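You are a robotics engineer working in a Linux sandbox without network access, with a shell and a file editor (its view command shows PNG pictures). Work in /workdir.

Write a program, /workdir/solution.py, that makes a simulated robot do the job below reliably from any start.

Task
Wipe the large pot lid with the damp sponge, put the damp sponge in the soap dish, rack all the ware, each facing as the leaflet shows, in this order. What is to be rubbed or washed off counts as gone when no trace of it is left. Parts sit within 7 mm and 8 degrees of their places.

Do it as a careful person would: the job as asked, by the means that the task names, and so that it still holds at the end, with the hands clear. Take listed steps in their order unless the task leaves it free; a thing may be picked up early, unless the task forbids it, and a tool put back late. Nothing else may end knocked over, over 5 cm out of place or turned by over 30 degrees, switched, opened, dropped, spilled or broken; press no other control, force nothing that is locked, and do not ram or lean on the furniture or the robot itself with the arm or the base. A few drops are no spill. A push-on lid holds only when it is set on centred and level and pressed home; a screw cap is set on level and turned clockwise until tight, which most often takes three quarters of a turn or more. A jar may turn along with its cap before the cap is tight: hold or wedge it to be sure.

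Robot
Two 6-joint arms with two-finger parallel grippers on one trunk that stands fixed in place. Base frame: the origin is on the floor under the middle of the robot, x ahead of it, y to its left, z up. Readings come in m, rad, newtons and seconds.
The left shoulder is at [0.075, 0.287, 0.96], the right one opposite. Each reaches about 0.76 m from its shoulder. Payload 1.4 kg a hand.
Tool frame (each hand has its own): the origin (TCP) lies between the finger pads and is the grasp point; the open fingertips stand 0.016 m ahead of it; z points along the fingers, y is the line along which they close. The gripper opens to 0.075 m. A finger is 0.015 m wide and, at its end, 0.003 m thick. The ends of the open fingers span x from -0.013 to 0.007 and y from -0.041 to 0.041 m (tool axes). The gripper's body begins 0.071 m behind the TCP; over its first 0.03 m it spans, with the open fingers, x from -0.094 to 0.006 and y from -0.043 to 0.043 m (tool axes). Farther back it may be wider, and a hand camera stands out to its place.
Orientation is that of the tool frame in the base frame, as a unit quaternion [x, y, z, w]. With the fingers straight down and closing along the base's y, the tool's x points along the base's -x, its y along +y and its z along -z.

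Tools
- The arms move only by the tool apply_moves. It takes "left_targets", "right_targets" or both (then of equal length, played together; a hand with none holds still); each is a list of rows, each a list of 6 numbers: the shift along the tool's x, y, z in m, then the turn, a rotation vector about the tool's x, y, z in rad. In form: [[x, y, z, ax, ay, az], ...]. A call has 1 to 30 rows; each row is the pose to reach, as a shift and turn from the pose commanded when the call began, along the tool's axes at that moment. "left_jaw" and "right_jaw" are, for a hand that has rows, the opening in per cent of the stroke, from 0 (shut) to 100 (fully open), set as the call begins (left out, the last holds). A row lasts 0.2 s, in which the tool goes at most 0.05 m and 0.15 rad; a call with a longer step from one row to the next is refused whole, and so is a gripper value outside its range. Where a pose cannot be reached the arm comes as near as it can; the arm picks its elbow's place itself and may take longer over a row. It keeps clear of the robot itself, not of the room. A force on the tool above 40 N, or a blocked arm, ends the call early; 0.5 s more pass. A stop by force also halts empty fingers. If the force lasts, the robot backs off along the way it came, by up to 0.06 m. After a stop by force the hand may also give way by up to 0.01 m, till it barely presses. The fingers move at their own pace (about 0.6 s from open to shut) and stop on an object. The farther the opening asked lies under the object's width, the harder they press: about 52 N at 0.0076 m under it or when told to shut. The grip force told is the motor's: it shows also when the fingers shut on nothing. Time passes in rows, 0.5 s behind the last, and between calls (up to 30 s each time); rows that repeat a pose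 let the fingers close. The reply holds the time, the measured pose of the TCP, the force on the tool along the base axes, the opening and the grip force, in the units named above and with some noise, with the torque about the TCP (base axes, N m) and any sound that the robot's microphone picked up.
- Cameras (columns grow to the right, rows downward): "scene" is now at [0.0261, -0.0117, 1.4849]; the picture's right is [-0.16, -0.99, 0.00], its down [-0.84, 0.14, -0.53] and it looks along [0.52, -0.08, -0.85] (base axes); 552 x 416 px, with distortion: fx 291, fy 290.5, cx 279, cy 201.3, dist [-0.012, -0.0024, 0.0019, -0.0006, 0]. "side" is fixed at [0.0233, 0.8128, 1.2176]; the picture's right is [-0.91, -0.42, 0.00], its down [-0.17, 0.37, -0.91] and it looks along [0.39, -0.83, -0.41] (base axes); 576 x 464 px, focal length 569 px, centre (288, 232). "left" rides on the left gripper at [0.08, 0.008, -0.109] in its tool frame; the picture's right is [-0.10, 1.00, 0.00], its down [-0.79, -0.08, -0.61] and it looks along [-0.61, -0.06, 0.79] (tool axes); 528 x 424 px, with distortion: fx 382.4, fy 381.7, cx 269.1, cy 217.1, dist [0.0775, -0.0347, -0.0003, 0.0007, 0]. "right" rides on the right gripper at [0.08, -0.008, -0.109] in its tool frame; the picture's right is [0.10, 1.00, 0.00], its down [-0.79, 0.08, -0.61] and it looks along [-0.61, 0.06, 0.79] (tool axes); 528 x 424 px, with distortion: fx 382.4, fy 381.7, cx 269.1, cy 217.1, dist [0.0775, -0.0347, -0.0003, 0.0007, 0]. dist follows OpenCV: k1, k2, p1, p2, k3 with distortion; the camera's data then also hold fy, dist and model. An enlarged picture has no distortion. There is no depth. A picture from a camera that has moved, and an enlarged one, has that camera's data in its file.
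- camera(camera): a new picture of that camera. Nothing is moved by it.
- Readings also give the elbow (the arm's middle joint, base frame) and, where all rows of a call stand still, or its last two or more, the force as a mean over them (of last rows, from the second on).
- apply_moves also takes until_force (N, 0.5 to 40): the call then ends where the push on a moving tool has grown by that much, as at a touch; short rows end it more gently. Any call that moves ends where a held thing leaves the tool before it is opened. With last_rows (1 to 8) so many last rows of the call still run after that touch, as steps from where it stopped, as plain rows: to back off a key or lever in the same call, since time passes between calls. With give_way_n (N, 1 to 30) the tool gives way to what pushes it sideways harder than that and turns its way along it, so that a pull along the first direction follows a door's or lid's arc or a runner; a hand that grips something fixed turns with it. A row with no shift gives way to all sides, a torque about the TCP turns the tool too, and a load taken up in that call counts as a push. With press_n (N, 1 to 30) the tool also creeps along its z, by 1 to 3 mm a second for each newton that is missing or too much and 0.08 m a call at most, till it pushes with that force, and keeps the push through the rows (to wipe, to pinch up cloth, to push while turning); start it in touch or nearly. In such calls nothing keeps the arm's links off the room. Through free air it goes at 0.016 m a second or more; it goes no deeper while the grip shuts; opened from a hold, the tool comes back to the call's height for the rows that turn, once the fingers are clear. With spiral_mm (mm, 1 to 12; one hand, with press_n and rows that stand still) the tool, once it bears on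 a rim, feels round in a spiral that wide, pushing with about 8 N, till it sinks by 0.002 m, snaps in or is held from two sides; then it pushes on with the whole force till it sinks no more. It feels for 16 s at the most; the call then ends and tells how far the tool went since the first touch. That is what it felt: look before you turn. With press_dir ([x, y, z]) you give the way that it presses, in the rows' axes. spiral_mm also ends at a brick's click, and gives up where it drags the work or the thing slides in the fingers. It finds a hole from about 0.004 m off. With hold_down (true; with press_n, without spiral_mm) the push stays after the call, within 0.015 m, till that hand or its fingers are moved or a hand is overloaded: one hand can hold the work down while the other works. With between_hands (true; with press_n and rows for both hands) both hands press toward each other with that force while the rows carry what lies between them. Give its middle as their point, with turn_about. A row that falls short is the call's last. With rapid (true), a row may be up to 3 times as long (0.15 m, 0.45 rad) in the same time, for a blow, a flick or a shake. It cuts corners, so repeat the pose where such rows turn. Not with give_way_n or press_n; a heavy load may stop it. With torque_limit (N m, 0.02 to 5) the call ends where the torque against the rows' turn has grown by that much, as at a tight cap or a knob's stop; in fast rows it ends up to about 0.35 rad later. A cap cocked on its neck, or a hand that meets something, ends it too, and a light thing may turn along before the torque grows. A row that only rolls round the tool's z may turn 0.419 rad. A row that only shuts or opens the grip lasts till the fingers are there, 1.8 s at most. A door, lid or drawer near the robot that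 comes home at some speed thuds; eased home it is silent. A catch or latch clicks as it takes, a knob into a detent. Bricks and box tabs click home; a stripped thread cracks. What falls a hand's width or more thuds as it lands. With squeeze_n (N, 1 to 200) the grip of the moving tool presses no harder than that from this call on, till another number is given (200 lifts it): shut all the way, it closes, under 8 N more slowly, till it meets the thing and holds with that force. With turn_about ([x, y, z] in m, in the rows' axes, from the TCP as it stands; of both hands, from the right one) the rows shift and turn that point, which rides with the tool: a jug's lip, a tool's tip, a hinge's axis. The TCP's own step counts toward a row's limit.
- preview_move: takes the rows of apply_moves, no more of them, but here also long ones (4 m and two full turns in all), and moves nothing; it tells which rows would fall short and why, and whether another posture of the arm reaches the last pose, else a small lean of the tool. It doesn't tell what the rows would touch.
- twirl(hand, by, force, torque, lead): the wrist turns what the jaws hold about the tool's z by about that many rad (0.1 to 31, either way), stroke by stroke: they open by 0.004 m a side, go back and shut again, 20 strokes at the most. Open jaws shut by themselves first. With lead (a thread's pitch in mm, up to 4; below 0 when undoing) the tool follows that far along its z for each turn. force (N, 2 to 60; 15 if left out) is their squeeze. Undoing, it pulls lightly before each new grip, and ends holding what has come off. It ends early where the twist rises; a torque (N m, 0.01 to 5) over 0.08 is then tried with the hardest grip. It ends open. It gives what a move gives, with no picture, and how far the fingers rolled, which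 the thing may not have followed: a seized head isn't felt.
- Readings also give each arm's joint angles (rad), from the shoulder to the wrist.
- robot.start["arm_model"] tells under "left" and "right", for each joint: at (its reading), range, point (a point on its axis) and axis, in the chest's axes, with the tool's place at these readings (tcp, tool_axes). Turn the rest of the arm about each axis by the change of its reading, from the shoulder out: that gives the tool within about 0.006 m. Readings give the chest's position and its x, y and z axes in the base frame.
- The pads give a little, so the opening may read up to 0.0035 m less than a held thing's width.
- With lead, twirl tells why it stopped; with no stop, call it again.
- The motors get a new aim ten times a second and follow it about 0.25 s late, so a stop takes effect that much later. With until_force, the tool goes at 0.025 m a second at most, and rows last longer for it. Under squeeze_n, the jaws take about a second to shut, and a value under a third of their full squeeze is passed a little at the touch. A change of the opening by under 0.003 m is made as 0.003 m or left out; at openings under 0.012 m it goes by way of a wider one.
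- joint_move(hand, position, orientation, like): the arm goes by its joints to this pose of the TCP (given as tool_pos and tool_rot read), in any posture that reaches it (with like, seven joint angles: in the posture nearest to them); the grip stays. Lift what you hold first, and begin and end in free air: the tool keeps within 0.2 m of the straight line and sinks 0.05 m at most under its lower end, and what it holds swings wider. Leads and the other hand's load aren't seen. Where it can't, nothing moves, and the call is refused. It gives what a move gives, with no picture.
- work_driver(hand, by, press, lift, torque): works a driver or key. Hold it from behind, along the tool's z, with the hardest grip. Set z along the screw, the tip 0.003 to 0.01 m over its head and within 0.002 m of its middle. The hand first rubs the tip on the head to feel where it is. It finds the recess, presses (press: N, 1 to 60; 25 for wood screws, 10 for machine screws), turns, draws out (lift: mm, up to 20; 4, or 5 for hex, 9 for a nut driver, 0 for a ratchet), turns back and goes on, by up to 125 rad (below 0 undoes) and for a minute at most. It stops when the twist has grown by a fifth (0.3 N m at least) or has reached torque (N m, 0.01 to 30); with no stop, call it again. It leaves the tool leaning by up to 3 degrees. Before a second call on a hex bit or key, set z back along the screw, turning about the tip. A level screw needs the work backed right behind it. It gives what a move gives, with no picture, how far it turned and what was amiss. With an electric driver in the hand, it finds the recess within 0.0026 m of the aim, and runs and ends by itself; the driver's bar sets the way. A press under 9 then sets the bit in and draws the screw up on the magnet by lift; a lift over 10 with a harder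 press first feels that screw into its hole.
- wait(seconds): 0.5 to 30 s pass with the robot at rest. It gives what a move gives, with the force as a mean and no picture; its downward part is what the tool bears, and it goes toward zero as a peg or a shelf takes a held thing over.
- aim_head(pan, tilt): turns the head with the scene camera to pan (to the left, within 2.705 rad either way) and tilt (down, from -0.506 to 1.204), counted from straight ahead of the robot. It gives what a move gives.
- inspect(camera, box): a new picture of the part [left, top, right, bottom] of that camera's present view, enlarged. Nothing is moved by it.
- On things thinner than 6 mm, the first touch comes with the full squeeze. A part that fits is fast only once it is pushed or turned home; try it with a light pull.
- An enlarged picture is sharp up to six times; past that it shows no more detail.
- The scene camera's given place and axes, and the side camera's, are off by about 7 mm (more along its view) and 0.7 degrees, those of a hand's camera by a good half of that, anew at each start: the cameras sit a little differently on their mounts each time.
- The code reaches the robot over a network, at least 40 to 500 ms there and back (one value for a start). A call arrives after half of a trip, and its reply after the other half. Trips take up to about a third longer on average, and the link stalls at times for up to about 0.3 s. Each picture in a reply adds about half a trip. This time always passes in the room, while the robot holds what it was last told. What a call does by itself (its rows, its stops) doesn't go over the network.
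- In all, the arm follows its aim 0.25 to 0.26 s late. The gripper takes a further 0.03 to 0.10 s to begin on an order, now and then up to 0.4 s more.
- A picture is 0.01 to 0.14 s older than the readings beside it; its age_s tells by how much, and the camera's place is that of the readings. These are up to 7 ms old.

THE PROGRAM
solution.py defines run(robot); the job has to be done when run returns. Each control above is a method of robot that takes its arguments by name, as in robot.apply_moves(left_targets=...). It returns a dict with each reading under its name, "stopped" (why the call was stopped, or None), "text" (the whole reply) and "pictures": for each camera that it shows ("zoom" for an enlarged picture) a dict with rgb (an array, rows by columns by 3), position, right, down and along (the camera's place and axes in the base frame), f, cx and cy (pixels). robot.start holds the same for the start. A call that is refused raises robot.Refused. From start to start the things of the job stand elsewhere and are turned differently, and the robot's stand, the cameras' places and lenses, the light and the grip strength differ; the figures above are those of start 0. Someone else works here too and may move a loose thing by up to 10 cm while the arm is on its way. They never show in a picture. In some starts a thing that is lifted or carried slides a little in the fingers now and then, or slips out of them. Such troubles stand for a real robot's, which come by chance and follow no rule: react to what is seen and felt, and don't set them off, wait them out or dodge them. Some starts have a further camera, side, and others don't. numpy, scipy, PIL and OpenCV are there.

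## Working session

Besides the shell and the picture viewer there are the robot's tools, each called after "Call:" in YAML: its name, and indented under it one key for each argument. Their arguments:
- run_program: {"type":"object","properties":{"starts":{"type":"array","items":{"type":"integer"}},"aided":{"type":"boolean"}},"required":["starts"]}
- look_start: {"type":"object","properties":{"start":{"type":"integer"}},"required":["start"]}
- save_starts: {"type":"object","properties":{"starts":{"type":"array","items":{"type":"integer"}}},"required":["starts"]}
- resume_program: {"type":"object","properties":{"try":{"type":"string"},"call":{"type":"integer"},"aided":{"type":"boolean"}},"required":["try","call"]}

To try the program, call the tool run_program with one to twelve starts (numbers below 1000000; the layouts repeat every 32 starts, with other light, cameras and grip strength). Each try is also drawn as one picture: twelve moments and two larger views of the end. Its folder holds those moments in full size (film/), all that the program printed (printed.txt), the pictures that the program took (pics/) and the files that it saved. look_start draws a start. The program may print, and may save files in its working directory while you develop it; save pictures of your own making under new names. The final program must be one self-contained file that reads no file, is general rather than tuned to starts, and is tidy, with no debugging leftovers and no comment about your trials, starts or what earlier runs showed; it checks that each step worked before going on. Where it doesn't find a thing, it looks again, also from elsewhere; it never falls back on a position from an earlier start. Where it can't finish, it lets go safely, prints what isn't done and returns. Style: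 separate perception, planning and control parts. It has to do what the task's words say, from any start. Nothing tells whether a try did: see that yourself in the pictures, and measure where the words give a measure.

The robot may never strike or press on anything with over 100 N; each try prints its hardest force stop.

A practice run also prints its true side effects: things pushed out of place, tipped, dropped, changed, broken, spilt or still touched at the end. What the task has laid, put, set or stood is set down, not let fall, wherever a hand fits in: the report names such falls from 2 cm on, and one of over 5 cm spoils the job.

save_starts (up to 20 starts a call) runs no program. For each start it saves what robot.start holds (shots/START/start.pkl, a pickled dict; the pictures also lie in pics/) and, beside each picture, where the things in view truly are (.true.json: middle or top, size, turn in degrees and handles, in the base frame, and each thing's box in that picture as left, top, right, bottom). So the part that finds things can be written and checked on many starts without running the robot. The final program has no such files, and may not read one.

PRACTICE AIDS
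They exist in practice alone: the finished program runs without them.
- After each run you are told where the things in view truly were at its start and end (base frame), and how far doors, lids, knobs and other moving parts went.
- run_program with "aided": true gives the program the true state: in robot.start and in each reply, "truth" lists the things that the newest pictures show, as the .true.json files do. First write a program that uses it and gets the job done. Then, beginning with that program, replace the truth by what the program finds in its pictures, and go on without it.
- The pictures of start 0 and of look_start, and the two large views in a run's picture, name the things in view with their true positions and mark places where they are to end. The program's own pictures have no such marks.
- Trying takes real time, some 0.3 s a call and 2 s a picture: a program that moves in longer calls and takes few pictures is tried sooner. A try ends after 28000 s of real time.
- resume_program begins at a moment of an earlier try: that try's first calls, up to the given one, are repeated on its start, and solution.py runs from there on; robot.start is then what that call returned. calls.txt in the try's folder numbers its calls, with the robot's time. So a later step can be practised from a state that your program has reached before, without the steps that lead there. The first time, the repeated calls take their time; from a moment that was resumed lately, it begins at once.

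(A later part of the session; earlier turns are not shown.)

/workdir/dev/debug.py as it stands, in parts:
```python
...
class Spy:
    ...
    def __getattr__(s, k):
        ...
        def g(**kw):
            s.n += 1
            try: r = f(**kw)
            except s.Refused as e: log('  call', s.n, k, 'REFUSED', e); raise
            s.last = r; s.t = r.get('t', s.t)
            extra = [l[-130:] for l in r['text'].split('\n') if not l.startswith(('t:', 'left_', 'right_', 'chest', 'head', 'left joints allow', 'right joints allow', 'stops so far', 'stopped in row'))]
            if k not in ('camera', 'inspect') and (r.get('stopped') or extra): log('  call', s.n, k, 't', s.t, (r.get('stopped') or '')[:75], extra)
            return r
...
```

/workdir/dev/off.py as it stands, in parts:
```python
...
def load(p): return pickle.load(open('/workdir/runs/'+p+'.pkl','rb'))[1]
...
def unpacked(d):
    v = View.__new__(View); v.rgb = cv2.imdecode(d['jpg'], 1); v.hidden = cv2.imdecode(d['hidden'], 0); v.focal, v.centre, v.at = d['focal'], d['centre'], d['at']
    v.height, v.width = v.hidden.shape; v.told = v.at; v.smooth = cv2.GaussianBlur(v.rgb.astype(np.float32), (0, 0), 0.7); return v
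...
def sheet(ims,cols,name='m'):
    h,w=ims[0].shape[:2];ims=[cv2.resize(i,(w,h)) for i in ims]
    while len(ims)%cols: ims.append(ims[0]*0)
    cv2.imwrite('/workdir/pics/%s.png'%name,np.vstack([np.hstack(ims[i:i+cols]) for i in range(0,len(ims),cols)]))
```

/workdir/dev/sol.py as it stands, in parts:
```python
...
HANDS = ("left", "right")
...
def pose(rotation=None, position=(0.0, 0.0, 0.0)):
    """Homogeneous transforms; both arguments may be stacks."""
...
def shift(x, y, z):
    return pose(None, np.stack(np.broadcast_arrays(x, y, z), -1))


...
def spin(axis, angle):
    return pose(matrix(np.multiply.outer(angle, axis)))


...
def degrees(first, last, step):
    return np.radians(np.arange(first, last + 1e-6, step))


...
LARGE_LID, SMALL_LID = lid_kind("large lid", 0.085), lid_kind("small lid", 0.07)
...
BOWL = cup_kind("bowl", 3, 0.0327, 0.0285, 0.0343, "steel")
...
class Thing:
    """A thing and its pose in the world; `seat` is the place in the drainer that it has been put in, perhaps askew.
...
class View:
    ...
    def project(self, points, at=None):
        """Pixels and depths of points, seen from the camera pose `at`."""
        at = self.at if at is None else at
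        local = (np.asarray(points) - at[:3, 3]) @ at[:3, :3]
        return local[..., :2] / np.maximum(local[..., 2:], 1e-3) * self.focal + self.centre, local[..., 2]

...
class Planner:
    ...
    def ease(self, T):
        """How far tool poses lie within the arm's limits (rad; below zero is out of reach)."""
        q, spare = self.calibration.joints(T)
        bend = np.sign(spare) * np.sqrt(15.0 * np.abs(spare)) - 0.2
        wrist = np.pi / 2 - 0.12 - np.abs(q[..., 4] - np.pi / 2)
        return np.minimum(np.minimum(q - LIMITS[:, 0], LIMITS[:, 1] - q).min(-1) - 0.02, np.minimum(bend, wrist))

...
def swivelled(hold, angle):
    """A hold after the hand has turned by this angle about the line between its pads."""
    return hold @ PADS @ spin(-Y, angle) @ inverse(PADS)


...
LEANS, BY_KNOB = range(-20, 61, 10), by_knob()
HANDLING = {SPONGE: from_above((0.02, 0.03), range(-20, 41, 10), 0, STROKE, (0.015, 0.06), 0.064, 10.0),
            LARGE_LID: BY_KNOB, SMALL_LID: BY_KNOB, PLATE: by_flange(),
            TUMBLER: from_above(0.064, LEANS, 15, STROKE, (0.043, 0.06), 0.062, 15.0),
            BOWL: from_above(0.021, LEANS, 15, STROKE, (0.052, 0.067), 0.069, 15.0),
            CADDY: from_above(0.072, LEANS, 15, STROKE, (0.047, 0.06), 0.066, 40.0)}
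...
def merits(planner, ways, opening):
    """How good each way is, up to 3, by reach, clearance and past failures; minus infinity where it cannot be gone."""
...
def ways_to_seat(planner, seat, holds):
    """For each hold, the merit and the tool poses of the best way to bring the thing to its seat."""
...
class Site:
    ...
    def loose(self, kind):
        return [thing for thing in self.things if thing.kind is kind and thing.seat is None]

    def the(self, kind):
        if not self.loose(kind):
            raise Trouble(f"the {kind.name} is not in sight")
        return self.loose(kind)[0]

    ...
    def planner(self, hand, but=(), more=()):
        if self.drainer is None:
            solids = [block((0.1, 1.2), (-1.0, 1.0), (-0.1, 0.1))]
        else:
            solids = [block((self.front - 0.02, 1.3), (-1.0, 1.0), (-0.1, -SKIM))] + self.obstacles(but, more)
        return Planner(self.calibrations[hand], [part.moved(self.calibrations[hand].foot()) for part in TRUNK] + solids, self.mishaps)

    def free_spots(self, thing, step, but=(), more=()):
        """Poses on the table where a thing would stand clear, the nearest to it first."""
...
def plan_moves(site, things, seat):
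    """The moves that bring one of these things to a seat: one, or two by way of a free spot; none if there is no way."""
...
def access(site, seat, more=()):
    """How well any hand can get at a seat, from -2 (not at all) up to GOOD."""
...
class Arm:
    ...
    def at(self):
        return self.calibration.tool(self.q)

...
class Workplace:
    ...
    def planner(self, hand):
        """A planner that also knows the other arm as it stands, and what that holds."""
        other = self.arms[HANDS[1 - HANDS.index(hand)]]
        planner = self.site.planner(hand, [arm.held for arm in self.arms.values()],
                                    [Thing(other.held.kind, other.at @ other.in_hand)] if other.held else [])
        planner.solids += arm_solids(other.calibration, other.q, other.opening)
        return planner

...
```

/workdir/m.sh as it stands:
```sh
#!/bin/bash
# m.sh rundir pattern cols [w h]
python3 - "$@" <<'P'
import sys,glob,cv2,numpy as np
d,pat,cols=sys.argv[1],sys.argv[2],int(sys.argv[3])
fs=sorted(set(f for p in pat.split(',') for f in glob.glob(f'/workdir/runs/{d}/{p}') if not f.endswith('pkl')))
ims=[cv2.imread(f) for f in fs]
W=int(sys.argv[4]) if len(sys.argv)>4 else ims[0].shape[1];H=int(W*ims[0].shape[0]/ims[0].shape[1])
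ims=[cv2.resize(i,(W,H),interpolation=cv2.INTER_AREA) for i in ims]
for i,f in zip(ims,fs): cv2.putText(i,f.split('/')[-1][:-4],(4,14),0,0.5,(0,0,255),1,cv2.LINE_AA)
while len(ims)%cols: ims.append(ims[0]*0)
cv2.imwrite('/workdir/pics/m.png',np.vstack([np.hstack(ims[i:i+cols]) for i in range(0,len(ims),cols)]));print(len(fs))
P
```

```bash
cd /workdir && sed -n '/^MOVE right plate \[ 641/,/^survey/p' runs/049_start18/log.txt | cut -c1-190; sed -n '/^PULL Shove(y=np.float64(0.0849/,$p' runs/049_start18/log.txt | sed 's/np.float64//g; s/stopped in row/row/; s/the force on the tool changed.*//' | grep -v SAVED | cut -c1-150; ./m.sh runs/049_start18 'd017*,d122*,d10[0-3]*,*end.jpg' 2 800
```

```text
MOVE right plate [ 641.5 -359.2    0. ] to [ 600.  -158.7   88.7] merit 2.24 lean 63 t 1230 c822 w1524 p184
   fit ying plate 0.80 [ 1.8  1.   1.2 -1.1 -3.3  0. ] d093
   fit ying plate 0.74 [ 1.7 -0.4  1.3  0.1 -3.4 -0. ] d094
  shut plate open 5.9 F [ 2.6 -0.2  1.4] miss [ -2.4   3.1   3.   25.8 -19.1  19.4] [] t 1256 c836 w1540 p184
  lifted plate open 4.9 F [ 2.3 -0.7 -2.1] miss [-2.7  0.2 -1.7  6.3  3.6  5. ] [] t 1259 c838 w1544 p184
  hover plate open 4.9 F [ 1.6 -0.2 -0.9] miss [-1.5 -0.3 -3.4 -0.7  4.3  0.8] [] t 1261 c839 w1547 p184
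   fit held plate 0.63 [ 4.6 -0.  -5.7  0.1 37.2 -0. ] d095
  in plate open 4.9 F [-0.7 -0.3  0.2] miss [-0.4  1.4  2.2 -0.2 -2.8  2.6] ['2.6'] t 1268 c847 w1558 p185
  in plate open 6.6 F [-2.3  1.3  1.7] miss [  0.3   2.6   5.4  15.7 -10.4  12.3] ['6.0'] t 1271 c849 w1562 p185
  out plate open 13.6 F [ 2.4 -0.2 -2.1] miss [ 0.8  0.5  2.1  3.4 -1.5 -0.4] [] t 1274 c851 w1565 p185
   fit ying plate 0.77 [ 3.3 -3.8 -0.9 -0.7  4.1 -0. ] d096
   fit ying plate 0.76 [ 2.6  3.7 -0.9  0.9 -3.3 -0. ] d097
  shut plate open 7.0 F [-0.6 -0.1  0.2] miss [-0.   2.   1.   0.3 -4.5  7.4] [] t 1291 c865 w1578 p185
  lifted plate open 4.6 F [ 1.7  0.  -1.9] miss [-3.4  2.3 -5.6 -7.1 19.7 -0.4] [] t 1294 c867 w1583 p185
  hover plate open 4.6 F [-0.7  0.8 -3.1] miss [-2.1  1.5 -5.1 -2.6 18.2  1.8] [] t 1296 c868 w1585 p185
   fit held plate 0.67 [ 4.5  0.  -5.7  0.1 63.4  0. ] d098
  in plate open 4.6 F [-1.8  1.8  0.6] miss [-0.3  1.2  2.   6.4  4.5  2.3] ['2.3'] t 1303 c875 w1595 p185
  in plate open 6.6 F [-1.4  0.   1.2] miss [  0.7   2.8   6.2  21.7 -18.4  17.4] ['6.9'] t 1307 c877 w1600 p185
  out plate open 13.6 F [ 2.  -0.5 -1.3] miss [ 0.6  2.   2.7  9.4 -8.5  1.8] [] t 1309 c879 w1602 p185
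   fit ying plate 0.79 [ 4.2 -3.7  2.3 -1.  -0.4 -0. ] d099
   fit ying plate 0.78 [ 0.9  3.5 -2.5  2.7  1.4 -0. ] d100
  shut plate open 5.9 F [0.9 1.4 1.5] miss [-0.7  3.1  2.7 21.7 -4.8  7.4] [] t 1324 c890 w1614 p186
  lifted plate open 2.4 F [ 1.1 -1.2 -1.4] miss [ -0.1  -0.9  -4.6  -6.   16.1 -10.7] [] t 1328 c892 w1619 p186
  hover plate open 2.4 F [ 1.6 -1.4 -0.5] miss [ -0.4  -1.5  -3.3 -19.5  17.   -6.7] [] t 1334 c893 w1629 p186
   fit held plate 0.63 [ 0.9  0.  -4.4  0.3 10.5  0.1] d101
   sighted
  in plate open 2.4 F [-1.2  0.1  0.1] miss [-1.1  0.6  1.7  6.6  5.5  2.5] ['2.1'] t 1342 c901 w1643 p186
  in plate open 2.4 F [ 1.7 -1.  -1.2] miss [-1.4 -0.1  0.3  7.7  9.3  3.5] ['1.5'] t 1343 c902 w1646 p186
  in plate open 2.4 F [-0.4 -1.2 -0.4] miss [-2.4  1.4  2.2  7.7  0.1  0.5] ['3.6'] t 1345 c903 w1649 p186
  in plate open 2.8 F [-0.3 -0.3 -0.2] miss [-1.7  1.2  4.4  8.   3.1  0.5] ['4.9'] t 1347 c905 w1652 p186
  out plate open 11.5 F [-2.2  0.8 -0.6] miss [-1.4  2.8  3.8 15.3 -4.5  2.2] [] t 1350 c907 w1657 p186
   fit ated plate 0.32 [ -1.    0.2   2.5  -1.6  -7.  -11.4] d102
   fit ated plate 0.32 [ -1.    0.2   2.5  -1.6  -7.  -11.4] d103
   fit ated plate -0.01 [  0.7  -0.1   0.5  -4.5 -12.    2.8] d104
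  STRAY plate 0.28  [ 685.9 -165.3   33.8] [ 57.5 -11.5  81. ] t 1356 c920 w1670 p189
survey NOT SEATED 13 MISSING d105 drainer [-102.3  -10.2] 167.9 t 1356 c920 w1670 p189
PULL Shove(y=(0.08498077530418842), slide=(-0.08299250708812868)) t 1510 c1013 w1820 p202
  call 1021 apply_moves t 1536.0 row 10 (left hand): 
  drawn [-1.4 -1.2  2.7] [ -2.2   4.1 -13.   64.3  68.3 -12.4]
survey seated 14  d123 drainer [-95.7 -12.3] 169.0 t 1550 c1041 w1868 p204
PULL Shove(y=(0.08579391167214699), slide=(-0.07662424224820975)) t 1550 c1041 w1868 p204
  call 1046 apply_moves t 1573.0 row 8 (left hand): 
  drawn [-3.4 -1.5  3.3] [ -1.5   3.1 -13.8  58.   61.6  -8. ]
survey seated 14  d125 drainer [-91.  -13.6] 169.8 t 1588 c1066 w1912 p207
PULL Shove(y=(0.08582894780128349), slide=(-0.07216684319730161)) t 1588 c1066 w1912 p207
  call 1071 apply_moves t 1610.1 row 9 (left hand): 
  drawn [-2.5 -1.7  3.2] [ -2.3   4.2 -13.6  60.6  64.7 -13. ]
survey seated 14  d127 drainer [-85.9 -14.9] 170.7 t 1624 c1091 w1958 p209
PULL Shove(y=(0.0860518243649713), slide=(-0.06738965048051938)) t 1624 c1091 w1958 p209
  call 1096 apply_moves t 1646.9 row 9 (left hand): 
  drawn [-4.4 -1.5  3.4] [ -2.2   4.6 -13.2  58.   67.5 -14.4]
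survey seated 14  d129 drainer [-81.6 -15.8] 171.5 t 1662 c1116 w2004 p212
PULL Shove(y=(0.08596219265540314), slide=(-0.06333784400216448)) t 1662 c1116 w2004 p212
  call 1124 apply_moves t 1686.9 row 10 (left hand): 
  drawn [ 0.1 -2.7  1. ] [ -1.3   0.1 -13.   43.4  67.2 -17.8]
survey seated 14  d131 drainer [-73.5 -17.8] 173.0 t 1702 c1144 w2048 p214
PULL Shove(y=(0.0857145582486616), slide=(-0.055770927056145295)) t 1702 c1144 w2048 p214
  call 1151 apply_moves t 1727.1 row 13 (left hand): 
  drawn [-4.5 -2.   3.8] [ -2.   -2.3 -13.2  38.9  80.6 -23.2]
survey seated 14  d133 drainer [-56.4 -19.4] 175.8 t 1742 c1171 w2100 p221
END ['racking a large lid', 'racking a small lid', 'racking a plate', 'racking a bowl', 'racking a bowl', 'seating a plate properly', 'pushing the draTraceback (most recent call last):
  File "<stdin>", line 5, in <module>
IndexError: list index out of range
```

View /workdir/pics/m.png

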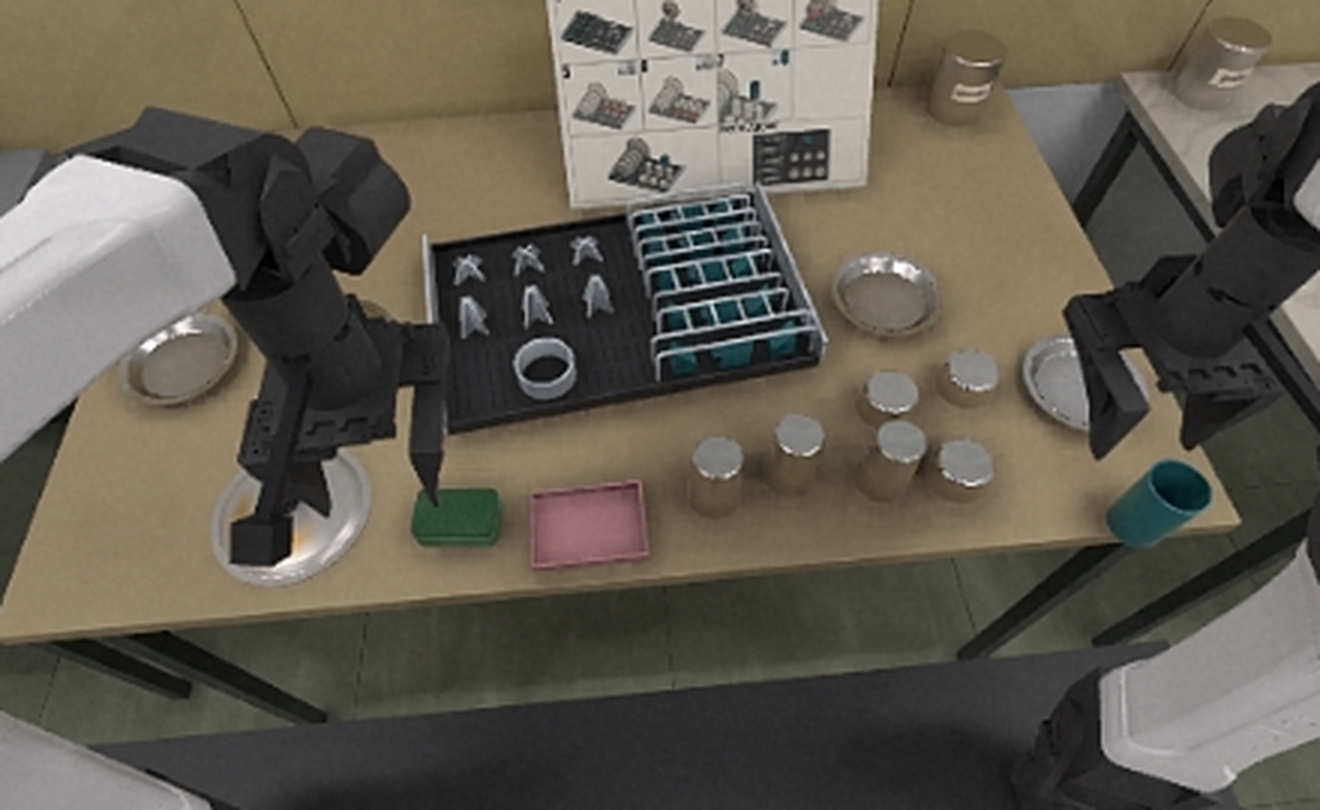

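```bash
cd /workdir && cat m.sh | head -12; ./m.sh 049_start18 'd017*,d122*,d102*,*end.jpg' 1 1200
```

```text
#!/bin/bash
# m.sh rundir pattern cols [w h]
python3 - "$@" <<'P'
import sys,glob,cv2,numpy as np
d,pat,cols=sys.argv[1],sys.argv[2],int(sys.argv[3])
fs=sorted(set(f for p in pat.split(',') for f in glob.glob(f'/workdir/runs/{d}/{p}') if not f.endswith('pkl')))
ims=[cv2.imread(f) for f in fs]
W=int(sys.argv[4]) if len(sys.argv)>4 else ims[0].shape[1];H=int(W*ims[0].shape[0]/ims[0].shape[1])
ims=[cv2.resize(i,(W,H),interpolation=cv2.INTER_AREA) for i in ims]
for i,f in zip(ims,fs): cv2.putText(i,f.split('/')[-1][:-4],(4,14),0,0.5,(0,0,255),1,cv2.LINE_AA)
while len(ims)%cols: ims.append(ims[0]*0)
cv2.imwrite('/workdir/pics/m.png',np.vstack([np.hstack(ims[i:i+cols]) for i in range(0,len(ims),cols)]));print(len(fs))
4
```

View /workdir/pics/m.png

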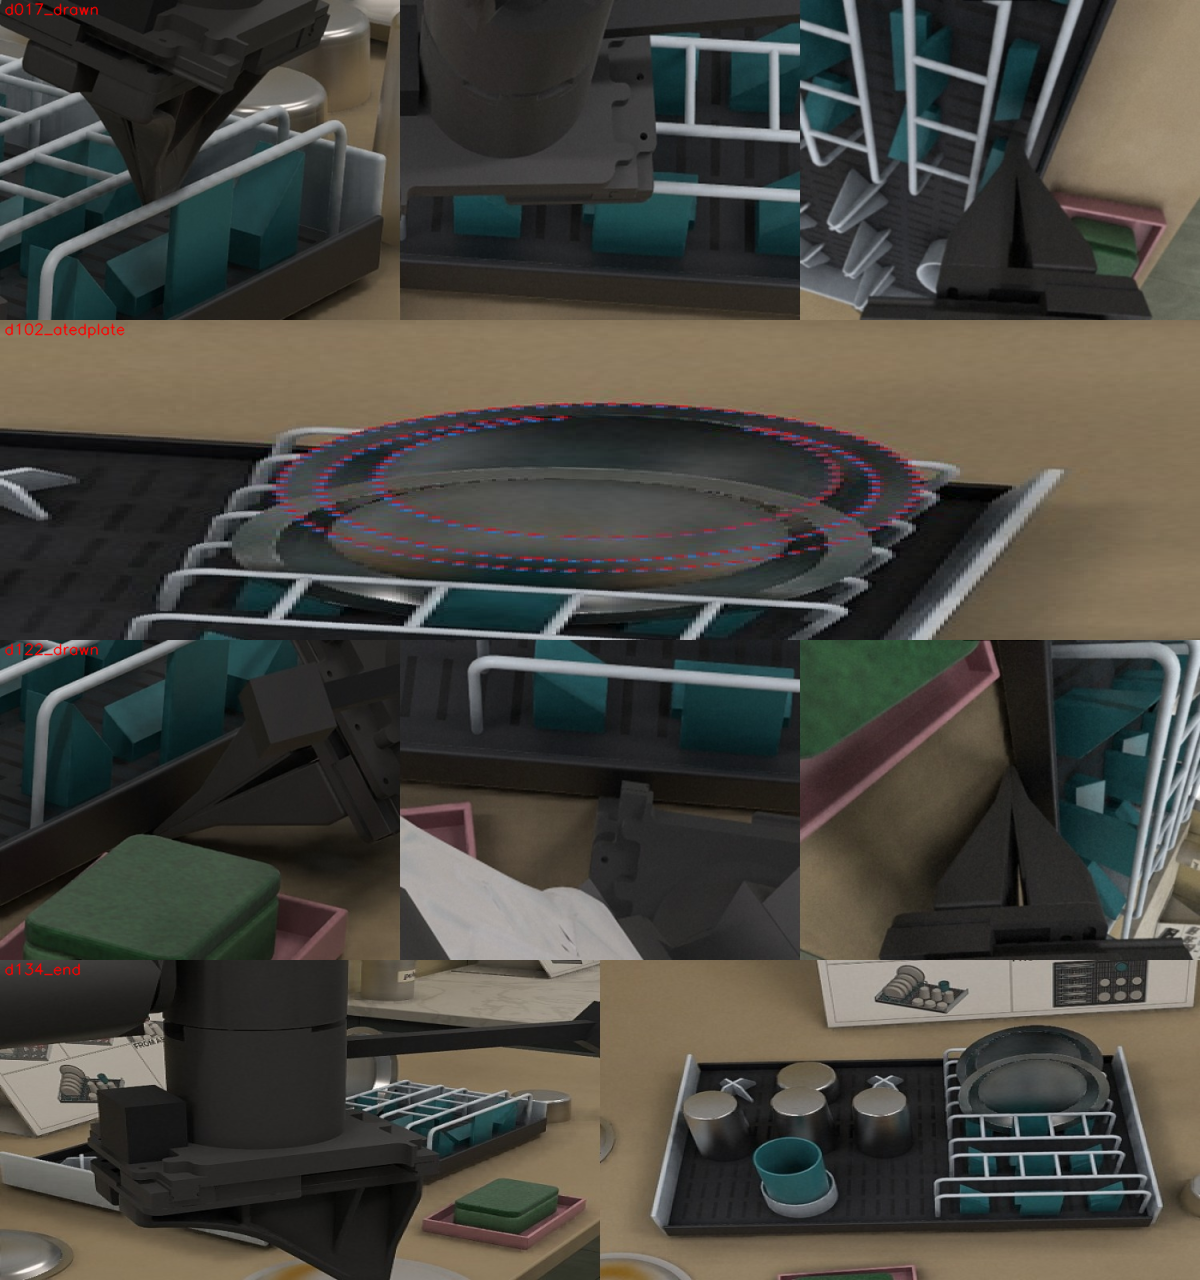

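```bash
cd /workdir/dev && export OMP_NUM_THREADS=1 && cat > t71.py <<'EOF'
from off import *
w=load('049_start18/c293');site=w.site
f=lambda a:' '.join('%.1f'%v for v in a)
print('real',f([access(site,s) for s in site.seats]))
t=copy(site);t.things=[];print('bare',f([access(t,s) for s in site.seats]))
for k in (8,9,10):
    s=site.seats[k];print(k,s.at[:3,3],[f([ways_to_seat(site.planner(h),s,g[None])[0][0] for g in HANDLING[BOWL].holds[-4:]]) for h in HANDS],
      'harm',f([access(site,s,[Thing(o.kind,o.rest,o)]) for o in site.seats if o is not s]))
    print([(m.hand,round(m.merit,2)) for m in plan_moves(site,site.loose(BOWL),s)])
w=load('049_start18/c481');site=w.site;lid=site.the(LARGE_LID)
spots=site.free_spots(lid,0.03);print(len(spots),spots[:,:2,3].min(0),spots[:,:2,3].max(0))
for hand in HANDS:
  pl=site.planner(hand,(lid,));hold=BY_KNOB.grasps[-2];angle=np.radians(36)
  axis, places = hold[:3, 1], (spots[:, None] @ spin(Z, degrees(0, 330, 30))).reshape(-1, 1, 4, 4)
  for tilt in (50,60,70,79,90,100,110):
    on_edge = spin(axis, np.radians(tilt)) @ pose(None, 0.085 * np.cross(Z, axis))
    ways = shift(0.0, 0.0, [0.04, -0.003, -0.003, -0.003, 0.04]) @ places @ on_edge @ swivelled(hold, angle * np.array([0, 0, 0.5, 1, 1]))
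    print(hand,tilt,'%.2f %.2f'%(pl.ease(ways).min(-1).max(),merits(pl,ways,0.03).max()),end=' | ')
EOF
python3 t71.py
```

```text
Traceback (most recent call last):
  File "/workdir/dev/t71.py", line 2, in <module>
    w=load('049_start18/c293');site=w.site
  File "/workdir/dev/off.py", line 15, in load
    def load(p): return pickle.load(open('/workdir/runs/'+p+'.pkl','rb'))[1]
                        ~~~~~~~~~~~^^^^^^^^^^^^^^^^^^^^^^^^^^^^^^^^^^^^^^
AttributeError: Can't get attribute 'Refused' on <module '__main__' from '/workdir/dev/t71.py'>
```

```bash
cd /workdir/dev && export OMP_NUM_THREADS=1 && echo "class Refused(Exception): pass" >> off.py && python3 t71.py
```

```text
real 1.6 -0.1 1.7 1.7 -2.0 1.7 1.7 1.7 1.6 1.7 1.1 1.7
bare 1.6 -0.1 1.7 1.7 -2.0 1.7 1.7 1.7 1.6 1.7 1.1 1.7
8 [ 0.65 -0.02  0.02] ['-inf -inf 2.0 -inf', '-inf -inf -inf -inf'] harm 1.6 1.6 1.6 1.6 1.6 -2.0 -2.0 1.6 1.2 1.6 1.2
[('right', np.float64(2.94)), ('left', np.float64(1.77))]
9 [0.67 0.05 0.02] ['-inf 2.0 2.7 -inf', '-inf -inf -inf -inf'] harm 1.7 1.7 1.7 1.7 1.7 1.7 0.2 1.7 1.4 1.3 1.7
[('right', np.float64(2.94)), ('left', np.float64(2.37))]
10 [0.68 0.13 0.02] ['-inf 1.1 1.5 -inf', '-inf -inf -inf -inf'] harm 1.1 1.1 1.1 1.1 1.1 1.1 0.8 0.7 1.1 1.1 1.0
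[('right', np.float64(1.66)), ('left', np.float64(1.36))]
34 [ 0.37 -0.54] [0.73 0.48]
left 50 0.60 3.00 | left 60 0.55 3.00 | left 70 0.51 3.00 | left 79 0.53 3.00 | left 90 0.54 3.00 | left 100 0.56 3.00 | left 110 0.55 3.00 | right 50 -1.54 -inf | right 60 -1.56 -inf | right 70 -1.56 -inf | right 79 -1.43 -inf | right 90 -1.03 -inf | right 100 -0.47 -inf | right 110 -0.36 -inf | 
```

```bash
cd /workdir && grep -v '^   sighted\|^  in \|^  lifted\|^  hover\|fit ated\|SAVED' runs/049_start82/log.txt | sed 's/np.float64//g; s/stopped in row/row/; s/the force on the tool changed.*//; s/ w[0-9]* p[0-9]*//' | cut -c1-170 | sed -n '/^MOVE right tumbler \[398.6/,$p' | head -100; sed -n 1,100p src/30_things.py
```

```text
MOVE right tumbler [398.6 -61.9  29. ] to [ 445.1 -102.    29.2] merit 2.38 lean 105 t 391 c217
   fit ying tumbler 0.76 [ 1.8 -1.6 -4.3 -4.5 -3.1  4.4] d040
   fit ying tumbler 0.73 [ 0.3  0.8  0.7 -5.1  2.4 -2.8] d041
  shut tumbler open 54.5 F [0.4 0.1 1. ] miss [ 0.4 -0.3 -0.3 -1.8  0.7  5. ] [] t 437 c232
   fit held tumbler 0.75 [-3.   0.2 -0.4 10.  27.4  6.4] d042
  out tumbler open 62.4 F [ 0.8  1.4 -0.7] miss [-1.3 -0.5 -1.7 -2.3  7.1 -2.8] [] t 457 c246
  STRAY tumbler 0.77  [343.9  91.5  61.1] [ -2.2 -99.7  -6.9] t 466 c256
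survey seated 14  d046 drainer [-27.3  -8.7] -178.2 t 466 c256
   at tumbler [343.9  91.5  61.1] 87
MOVE right tumbler [343.9  91.5  61.1] to [330.3 178.1   0. ] merit 2.67 lean 30 t 466 c256
   fit ying tumbler 0.28 [  1.9   1.2  -3.3  10.3  -1.6 -47.2] d047
TROUBLE the tumbler is not where it was t 494 c258 <lambda>>rack_one>carry>take>grasp>look_closely
  STRAY tumbler 0.76  [343.9  91.6  61.1] [ -2.1 -99.7  -7.1] t 506 c273
survey seated 14  d052 drainer [-27.3  -8.7] -178.2 t 506 c273
MOVE right tumbler [343.9  91.6  61.1] to [330.3 178.1   0. ] merit 2.44 lean 30 t 506 c273
   fit ying tumbler 0.29 [  1.7   1.3  -2.4   7.1   8.3 -47.5] d053
TROUBLE the tumbler is not where it was t 531 c275 <lambda>>rack_one>carry>take>grasp>look_closely
  STRAY tumbler 0.76  [343.9  91.6  61.1] [ -2.2 -99.7  -6.9] t 543 c290
survey seated 14  d058 drainer [-27.3  -8.7] -178.2 t 543 c290
MOVE right tumbler [343.9  91.6  61.1] to [330.3 178.1   0. ] merit 2.12 lean 30 t 543 c290
   fit ying tumbler 0.28 [  7.7   2.3  -5.7  -5.2   2.9 -43. ] d059
TROUBLE the tumbler is not where it was t 570 c293 <lambda>>rack_one>carry>take>grasp>look_closely
  STRAY tumbler 0.77  [344.   91.4  61.1] [ -2.3 -99.8  -6.7] t 581 c308
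survey seated 14  d064 drainer [-27.3  -8.7] -178.2 t 581 c308
MOVE right tumbler [344.   91.4  61.1] to [330.3 178.1   0. ] merit 1.96 lean 30 t 581 c308
   fit ying tumbler 0.31 [  2.4   0.7  -3.2   3.1  11.1 -46.3] d065
TROUBLE the tumbler is not where it was t 610 c310 <lambda>>rack_one>carry>take>grasp>look_closely
  STRAY tumbler 0.76  [344.   91.5  61.1] [ -2.4 -99.7  -6.9] t 621 c325
survey seated 14  d070 drainer [-27.3  -8.7] -178.2 t 621 c325
MOVE right tumbler [344.   91.5  61.1] to [400.3 178.1   0. ] merit 2.79 lean 50 t 621 c325
   fit ying tumbler 0.36 [ -5.9   1.4  -3.  105.4   2.  -43. ] d071
   fit ying tumbler 0.27 [  3.1  -3.3  -6.3   7.1  -1.5 -16.8] d072
TROUBLE the tumbler is not where it was t 652 c330 <lambda>>rack_one>carry>take>grasp>look_closely
  STRAY tumbler 0.77  [343.9  91.5  61.1] [ -2.3 -99.7  -6.9] t 664 c345
survey seated 14  d077 drainer [-27.3  -8.7] -178.2 t 664 c345
MOVE right cutlery cup [ 318.4 -533.3    0. ] to [537.7  84.5  15.3] merit 2.72 lean 40 t 664 c345
   fit ying cutlery cup 0.92 [-0.4  2.7 -3.8  0.6  7.8 -0. ] d078
   fit ying cutlery cup 0.89 [ 0.6 -0.4  0.9 -1.2  8.2 -0. ] d079
  shut cutlery cup open 56.8 F [-0.3  0.1  0. ] miss [ 0.6 -2.1  0.5 -8.1 -1.4 -3.6] [] t 703 c354
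   fit held cutlery cup 0.82 [ 2.6  0.1 -4.1 -1.9  0.6  0. ] d080
  out cutlery cup open 66.5 F [ 2.   1.3 -0.3] miss [ 2.6  0.1 -1.9  0.5 -3.5  4.1] [] t 729 c372
  STRAY tumbler 0.76 plain 0.48 [344.   91.6  61.1] [ -2.1 -99.7  -7. ] t 738 c382
survey seated 14  d082 drainer [-27.3  -8.7] -178.2 t 738 c382
MOVE right bowl [ 506.5 -406.2    0. ] to [332.8 198.1   0. ] merit 2.70 lean 30 t 738 c382
   fit ying bowl 0.73 [ 0.5 -0.7 -0.8  0.4  6.  -0. ] d083
   fit ying bowl 0.68 [-1.1 -3.1  1.  -6.1 -1.   0. ] d084
  shut bowl open 62.0 F [-1.7  0.8  0.4] miss [ 1.2 -0.6 -0.  -2.2 -2.8 -3.7] [] t 782 c395
   fit held bowl 0.76 [ -3.3  -0.1   2.1 -10.8  -7.4   2.1] d085
  out bowl open 69.0 F [ 1.6  2.2 -1.3] miss [ 0.2  0.9 -0.3  3.7  2.1  1.6] [] t 801 c408
  STRAY tumbler 0.76  [343.9  91.5  61.1] [ -2.3 -99.7  -6.8] t 810 c418
survey seated 14  d089 drainer [-27.3  -8.7] -178.2 t 810 c418
   at bowl [330.8 199.3   0. ] 1
MOVE left bowl [330.8 199.3   0. ] to [719.8 167.5  15.3] merit 1.09 lean 50 t 810 c418
   fit ying bowl 0.71 [ 2.8  0.9  0.4 -0.6  5.4  0. ] d090
   fit ying bowl 0.71 [  2.1  -0.8  -0.4 -11.9  -9.2   0. ] d091
  shut bowl open 62.6 F [-1.1 -0.2  0.9] miss [ 1.1  0.4  0.4  1.7 -1.   1.8] [] t 857 c432
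  call 435 apply_moves t 866.6 row 25 (left hand): the held thing left the tool; the commanded  []
TROUBLE the left arm was stopped on its way t 867 c435 <lambda>>rack_one>carry>put>go>travel
  STRAY tumbler 0.77  [343.9  91.5  61.1] [ -2.1 -99.8  -6.7] t 878 c451
  STRAY bowl 0.85  [311.8 -14.  118.9] [-0.3 99.9 -5.2] t 878 c451
survey seated 14  d099 drainer [-27.4  -8.7] -178.2 t 878 c451
   at bowl [311.8 -14.  118.9] -89
MOVE left bowl [311.8 -14.  118.9] to [ 332.8 -101.9    0. ] merit 2.65 lean 20 t 878 c451
   fit ying bowl 0.01 [ -2.2   0.4  -3.   -8.2  -4.3 -24.8] d100
TROUBLE the bowl is not where it was t 916 c453 <lambda>>rack_one>carry>take>grasp>look_closely
  STRAY tumbler 0.77  [343.9  91.5  61.1] [ -2.4 -99.7  -6.9] t 927 c468
  STRAY bowl 0.85  [311.9 -13.9 118.9] [-0.4 99.9 -5.2] t 927 c468
survey seated 14  d108 drainer [-27.4  -8.7] -178.2 t 927 c468
MOVE left bowl [311.9 -13.9 118.9] to [ 332.8 -101.9    0. ] merit 2.27 lean 10 t 927 c468
   fit ying bowl 0.00 [ 0.  0.  0. -0.  0. -0.] d109
TROUBLE the bowl is not where it was t 966 c471 <lambda>>rack_one>carry>take>grasp>look_closely
  STRAY tumbler 0.77  [344.   91.5  61.1] [ -2.2 -99.7  -6.8] t 980 c487
  STRAY bowl 0.85  [311.8 -14.  118.9] [-0.3 99.9 -5.2] t 980 c487
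survey seated 14  d117 drainer [-27.4  -8.7] -178.2 t 980 c487
MOVE left bowl [311.8 -14.  118.9] to [ 332.8 -101.9    0. ] merit 2.22 lean 20 t 980 c487
   fit ying bowl 0.12 [  -9.6   -2.2   -1.6 -114.2    3.5  119.2] d118
TROUBLE the bowl is not where it was t 1018 c489 <lambda>>rack_one>carry>take>grasp>look_closely
  STRAY tumbler 0.77  [343.8  91.5  61.1] [ -2.1 -99.8  -6.7] t 1030 c504
  STRAY bowl 0.85  [311.8 -14.  118.9] [-0.3 99.9 -5.2] t 1030 c504
survey seated 14  d126 drainer [-27.4  -8.7] -178.2 t 1030 c504
MOVE left bowl [311.8 -14.  118.9] to [ 332.8 -101.9    0. ] merit 2.19 lean 10 t 1030 c504
   fit ying bowl 0.00 [0. 0. 0. 0. 0. 0.] d127
TROUBLE the bowl is not where it was t 1067 c506 <lambda>>rack_one>carry>take>grasp>look_closely
  STRAY tumbler 0.78  [343.9  91.5  61.1] [ -2.2 -99.7  -6.7] t 1081 c522
  STRAY bowl 0.85  [311.7 -13.9 118.9] [-0.4 99.9 -5.2] t 1081 c522
survey seated 14  d135 drainer [-27.4  -8.7] -178.2 t 1081 c522
MOVE left bowl [311.7 -13.9 118.9] to [ 332.8 -101.9    0. ] merit 1.88 lean 30 t 1081 c522
   fit ying bowl 0.23 [ -23.4    1.6   -8.9 -120.5    9.5  103. ] d136
TROUBLE the bowl is not where it was t 1119 c524 <lambda>>rack_one>carry>take>grasp>look_closely
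  STRAY tumbler 0.76  [343.9  91.5  61.1] [ -2.3 -99.7  -6.8] t 1130 c539
  STRAY bowl 0.85  [311.8 -13.9 118.9] [-0.3 99.9 -5.1] t 1130 c539
survey seated 14  d144 drainer [-27.4  -8.7] -178.2 t 1130 c539
MOVE left bowl [311.8 -13.9 118.9] to [ 332.8 -101.9    0. ] merit 1.82 lean 30 t 1130 c539
   fit ying bowl 0.14 [ -4.8   4.9   4.5  -4.9   3.6 111.6] d145
TROUBLE the bowl is not where it was t 1168 c541 <lambda>>rack_one>carry>take>grasp>look_closely
  STRAY tumbler 0.77  [343.9  91.5  61.1] [ -2.3 -99.7  -6.8] t 1179 c556
  STRAY bowl 0.85  [311.8 -13.9 118.9] [-0.3 99.9 -5.2] t 1179 c556
survey seated 14  d153 drainer [-27.4  -8.7] -178.2 t 1179 c556
MOVE right bowl [ 389.4 -361.5    0. ] to [332.8 198.1   0. ] merit 1.62 lean 30 t 1179 c556
   fit ying bowl 0.76 [-0.8 -1.9 -1.  -1.9  2.3 -0. ] d154
# ======================================================================================
# Perception: the things
# ======================================================================================

def inner_edges(view, kind, at, step):
    """The edges that show within a thing's outline; on a plate those of its wall, where that faces the camera."""
    points, normals = along_loops(view, kind.lines, at, step)
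    camera = at[:3, 3]
    if kind is PLATE:
        wall = Z - points * [1.0, 1.0, 0.0] * 1.05 / norm(points[:, :2])[:, None]
        seen = np.sign(camera[2] - FLANGE_Z) * ((camera - points) * wall).sum(1) > 0.15 * norm(camera - points)
    else:
        seen = (camera[2] > points[:, 2]) == (points[:, 2] > 0)
    return points[seen], normals[seen]


def thing_edges(kind, on_table=True, step=3.0):
    """The edge model of a kind of thing, for fit_pose.  On the table a plate's foot merges with its shadow."""
    def edges(view, at):
        found = [outline(view, kind.parts[:1] if kind is PLATE and on_table else kind.parts, at, step), inner_edges(view, kind, at, step)]
        if kind.tint == "black" and at[2, 3] > 0:
            found.append(outline(view, kind.parts[-1:], at, step / 2))
        points, normals = (np.vstack(column) for column in zip(*found))
        keep = ~view.looked_up(view.hidden, view.project(points, at)[0])
        return view.smooth, points[keep], normals[keep]
    return edges


def edge_scores(views, edges, at, shifts=np.zeros((1, 3))):
    """How well a model's edges match pictures (0 to 1) when its pose `at` is shifted by each of `shifts`."""
    sums, count = np.zeros(len(shifts)), 0
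    for view in views:
        _, points, normals = edges(view, inverse(at) @ view.at)
        if len(points) >= 20:
            pick = np.linspace(0, len(points) - 1, min(len(points), 90)).astype(int)
            (nx, ny), points = normals[pick].T, carried(at, points[pick])
            grain = np.vstack([view.sample(view.grain, view.project(points + shifts[k:k + 5000, None])[0])
                               for k in range(0, len(shifts), 5000)])
            sums, count = sums + grain[..., 0] @ (nx * nx - ny * ny) + grain[..., 1] @ (2 * nx * ny), count + len(pick)
    return sums / max(count, 1)


def tints(view):
    """Masks of the colours that things have, judged against the colour of the table."""
    tone = np.log(cv2.GaussianBlur(view.smooth, (0, 0), 1.5) + 5)
    warm = (tone[..., 0] - tone[..., 2] > 0.2) & (tone[..., 0] > np.percentile(tone[..., 0], 50))
    red, green, blue = (tone - np.median(tone[warm], axis=0)).transpose(2, 0, 1)
    masks = {"any": np.ones_like(warm), "black": np.maximum(red + 0.4, blue) < -0.6,
             "steel": (blue - red > 0.17) & (green - red < 0.35) & (green - red > -0.03),
             "green": (green - red > 0.4) & (green - blue > 0.0), "teal": (blue - red > 0.9) & (green - red > 0.55)}
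    return masks | {"pink or green": masks["green"] | (red - green > 0.08) & (blue - green > 0.12)}


def sightings(view, kind, spots, tint=None):
    """The best matches (score, pose) of a kind of thing lying at one of these spots."""
    if tint is not None:
        pixels = view.project(spots + kind.height * Z)[0]
        spots = spots[view.looked_up(tint, pixels) & view.inside(pixels)]
    cells, cell_of = np.unique(np.floor(spots / 0.06), axis=0, return_inverse=True)
    matches, edges = [], thing_edges(kind)
    for cell in range(len(cells)):
        here = spots[cell_of == cell]
        for yaw in [0.0] if kind.round else degrees(-90, 84, 6):
            scores = edge_scores([view], edges, pose(None, here.mean(0)) @ spin(Z, yaw), here - here.mean(0))
            matches.append((scores.max(), pose(None, here[scores.argmax()]) @ spin(Z, yaw)))
    found = []
    for score, at in sorted(matches, key=lambda match: -match[0]):
        if score > 0.2 and len(found) < 2 * kind.count + 2 and all(norm(at[:3, 3] - old[:3, 3]) > 0.015 for _, old in found):
            at = fit_pose([view], edges, at, at, (0.01, 0.01, 1e-4, 1e-3, 1e-3, 0.1), (3, 2, 2)).at
            found.append((edge_scores([view], edges, at)[0], at))
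    return found


def best_fit(views, edges, expected, guesses, shifts, spread, least=0.35):
    """The pose of a model near one of the guesses, shifted by one of the shifts; or None.  The expected pose is favoured."""
    off = np.hypot(0.05 * norm(gap(guesses, expected)[:, None, 3:]), norm(shifts))
    scores = np.array([edge_scores(views, edges, at, shifts) for at in guesses]) + 0.22 * np.exp(-0.5 * (off / 0.008) ** 2)
    guess, step = np.unravel_index(scores.argmax(), scores.shape)
    at = fit_pose(views, edges, pose(None, shifts[step]) @ guesses[guess], guesses[guess], spread, (4, 3, 2, 2)).at
    score = edge_scores(views, edges, at)[0]
    TRACE("fit", views, edges, expected, at, score)
    return at if score > least else None


def sight_lying(view, thing, reach):
    """A lying thing's pose from a close picture, if it is within `reach` of where it was; else None."""
    steps, rises = np.linspace(-2 * reach, 2 * reach, 41), np.arange(-0.008, 0.0081, 0.001 if thing.kind is PLATE else 0.004)
    guesses = thing.at @ spin(Z, np.zeros(1) if thing.kind.round else degrees(-12, 12, 3))
    spread = (0.005, 0.005, 0.004, 0.012, 0.012, 0.001 if thing.kind.round else 0.3)
    if thing.astray:
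        guesses = (guesses[::2, None] @ pose(matrix(corners(degrees(-6, 6, 6), degrees(-6, 6, 6), (0.0,))))).reshape(-1, 4, 4)
        rises, spread, reach = np.arange(-0.012, 0.0121, 0.003), (0.008, 0.06), 1.6 * reach
    at = best_fit([view], thing_edges(thing.kind), thing.at, guesses, corners(steps, steps, rises), spread)
    return at if at is not None and norm(at[:2, 3] - thing.at[:2, 3]) < reach else None


def plate_in_fingers(in_hand, opening, share=1.0):
    """A held plate's pose with its tilt made good: the wider the fingers stand, the less it has lined up with them."""
    tilt = np.radians(1.5 + share * 6000 * max(opening - 0.0023, 0.0)) + np.arcsin(in_hand[2, 2])
    return PINCH @ spin(X, -np.sign(in_hand[1, 2]) * tilt) @ inverse(PINCH) @ in_hand
```

```bash
cd /workdir && sed -n 170,240p src/30_things.py; cd dev; python3 - <<'EOF'
from off import *
ims=[]
for n in ('d012','d024','d046','d099'):
    d=pickle.load(open(f'/workdir/runs/049_start82/{n}_survey.pkl','rb'));v=unpacked(d['view'])
    u=v.project(np.array([0.38,0.0,0.0]))[0].astype(int)
    ims.append(np.ascontiguousarray(v.rgb[u[1]-200:u[1]+200,u[0]-320:u[0]+320,::-1]))
ims+= [cv2.imread(glob.glob(f'/workdir/runs/049_start82/{n}*.jpg')[0]) for n in ('d047','d136')]
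sheet(ims,2)
EOF
```

```text
def changes(view, before):
    """Where a picture differs from an earlier one of the same camera."""
    now, then = (np.log(cv2.GaussianBlur(v.smooth, (0, 0), 1.5) + 15) for v in (view, before))
    step = now - then - np.median((now - then)[::8, ::8], axis=(0, 1))
    return cv2.blur(((np.abs(step).max(2) > 0.15) & (view.hidden == 0)).astype(np.float32), (41, 41)) > 0.2


class Relief:
    """How high the convex parts on the table reach, from place to place."""

    CELL, CORNER = 0.002, np.array([0.0, -1.0])

    def __init__(self, parts):
        self.heights = np.zeros((1000, 700), np.float32)
        for part in sorted(parts, key=lambda part: part[:, 2].max()):
            cv2.fillConvexPoly(self.heights, cv2.convexHull(self.cells(part)), float(part[:, 2].max()))
        self.heights = cv2.dilate(self.heights, np.ones((3, 3)))

    def cells(self, points):
        return np.round((points[..., :2] - self.CORNER) / self.CELL).astype(np.int32)

    def bearing(self, spot, underside):
        """The frame in which a thing with this underside (points, by the origin) would come to rest over a spot."""
        columns, rows = self.cells(spot + underside).T
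        slopes = corners(np.arange(-0.6, 0.61, 0.04), np.arange(-0.6, 0.61, 0.04), (1.0,))
        rises = (self.heights[rows, columns] - slopes @ underside.T).max(1)
        best = np.argmin(rises + 0.001 * norm(slopes))
        return pose(matrix(np.cross(slopes[best], Z)), spot + rises[best] * Z)

    def resting_poses(self, kind, spot):
        """The poses in which a fallen thing may lie over a spot."""
        disc = np.vstack([circle(r, 0.0, 40) for r in np.arange(kind.radius * (1.0 if kind.round else 0.7), 0.0, -0.006)])
        disc[:, 2] = np.clip(norm(disc) - 0.05, 0.0, 0.0125) * (kind is PLATE)
        stances = spin(Z, np.zeros(1) if kind.round else degrees(-90, 80, 10))
        if kind in CUPS:
            stances = np.concatenate([stances, [shift(0.0, 0.0, kind.height) @ spin(Y, np.pi)], on_side(kind, degrees(0, 350, 10))])
        return self.bearing(spot, disc) @ stances


def find_stray(view, before, kind, relief, spots):
    """The best match (score, pose) of a kind of thing that may lie in any way near one of the spots, and did not before."""
    edges, steps, middle = thing_edges(kind), np.arange(-0.016, 0.0161, 0.002), [kind.height / 2 * Z]
    shifts, matches, changed = corners(steps, steps, (0.0,)), [], changes(view, before)
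    for spot in spots[view.looked_up(cv2.dilate(changed.astype(np.uint8), np.ones((61, 61))), view.project(spots + 0.04 * Z)[0])]:
        for at in relief.resting_poses(kind, spot):
            if view.looked_up(changed, view.project(carried(at, middle))[0])[0]:
                scores = edge_scores([view], edges, at, shifts)
                matches.append((scores.max(), pose(None, shifts[scores.argmax()]) @ at))
    fitted = [fit_pose([view], edges, at, at, (0.01, 0.01, 0.002, 0.04, 0.04, 0.15), (6, 4, 3, 2, 2)).at
              for _, at in sorted(matches, key=lambda match: -match[0])[:25]]
    matches = [(edge_scores([view], edges, at)[0], at) for at in fitted if view.shows(Thing(kind, at).parts) > 0.55]
    return max(((score, at) for score, at in matches if score > edge_scores([before], edges, at)[0] + 0.2),
               key=lambda match: match[0], default=(0.0, None))


def overlap(a, b):
    """Whether two things cannot both be there; the sponge may lie on anything."""
    reach = sum(thing.kind.radius * (1.0 if thing.kind.round else 0.55) for thing in (a, b))
    return not (a.seat or b.seat or SPONGE in (a.kind, b.kind)) and norm(a.at[:2, 3] - b.at[:2, 3]) < 0.7 * reach


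def table_front(view, drainer):
    """The x of the table's front edge, from a whole scene picture."""
    xs = drainer[0, 3] - np.arange(0.16, 0.48, 0.002)
    grid = np.stack(np.meshgrid(xs, drainer[1, 3] + np.arange(-0.5, 0.5, 0.01), [0.0], indexing="ij"), -1)[:, :, 0]
    red = np.percentile(view.sample(view.smooth, view.project(grid)[0])[..., 0], 70, axis=1)
    return xs[np.argmax(np.append(red[:-1], 0.0) < 0.7 * np.median(red[:50]))] + 0.01
```

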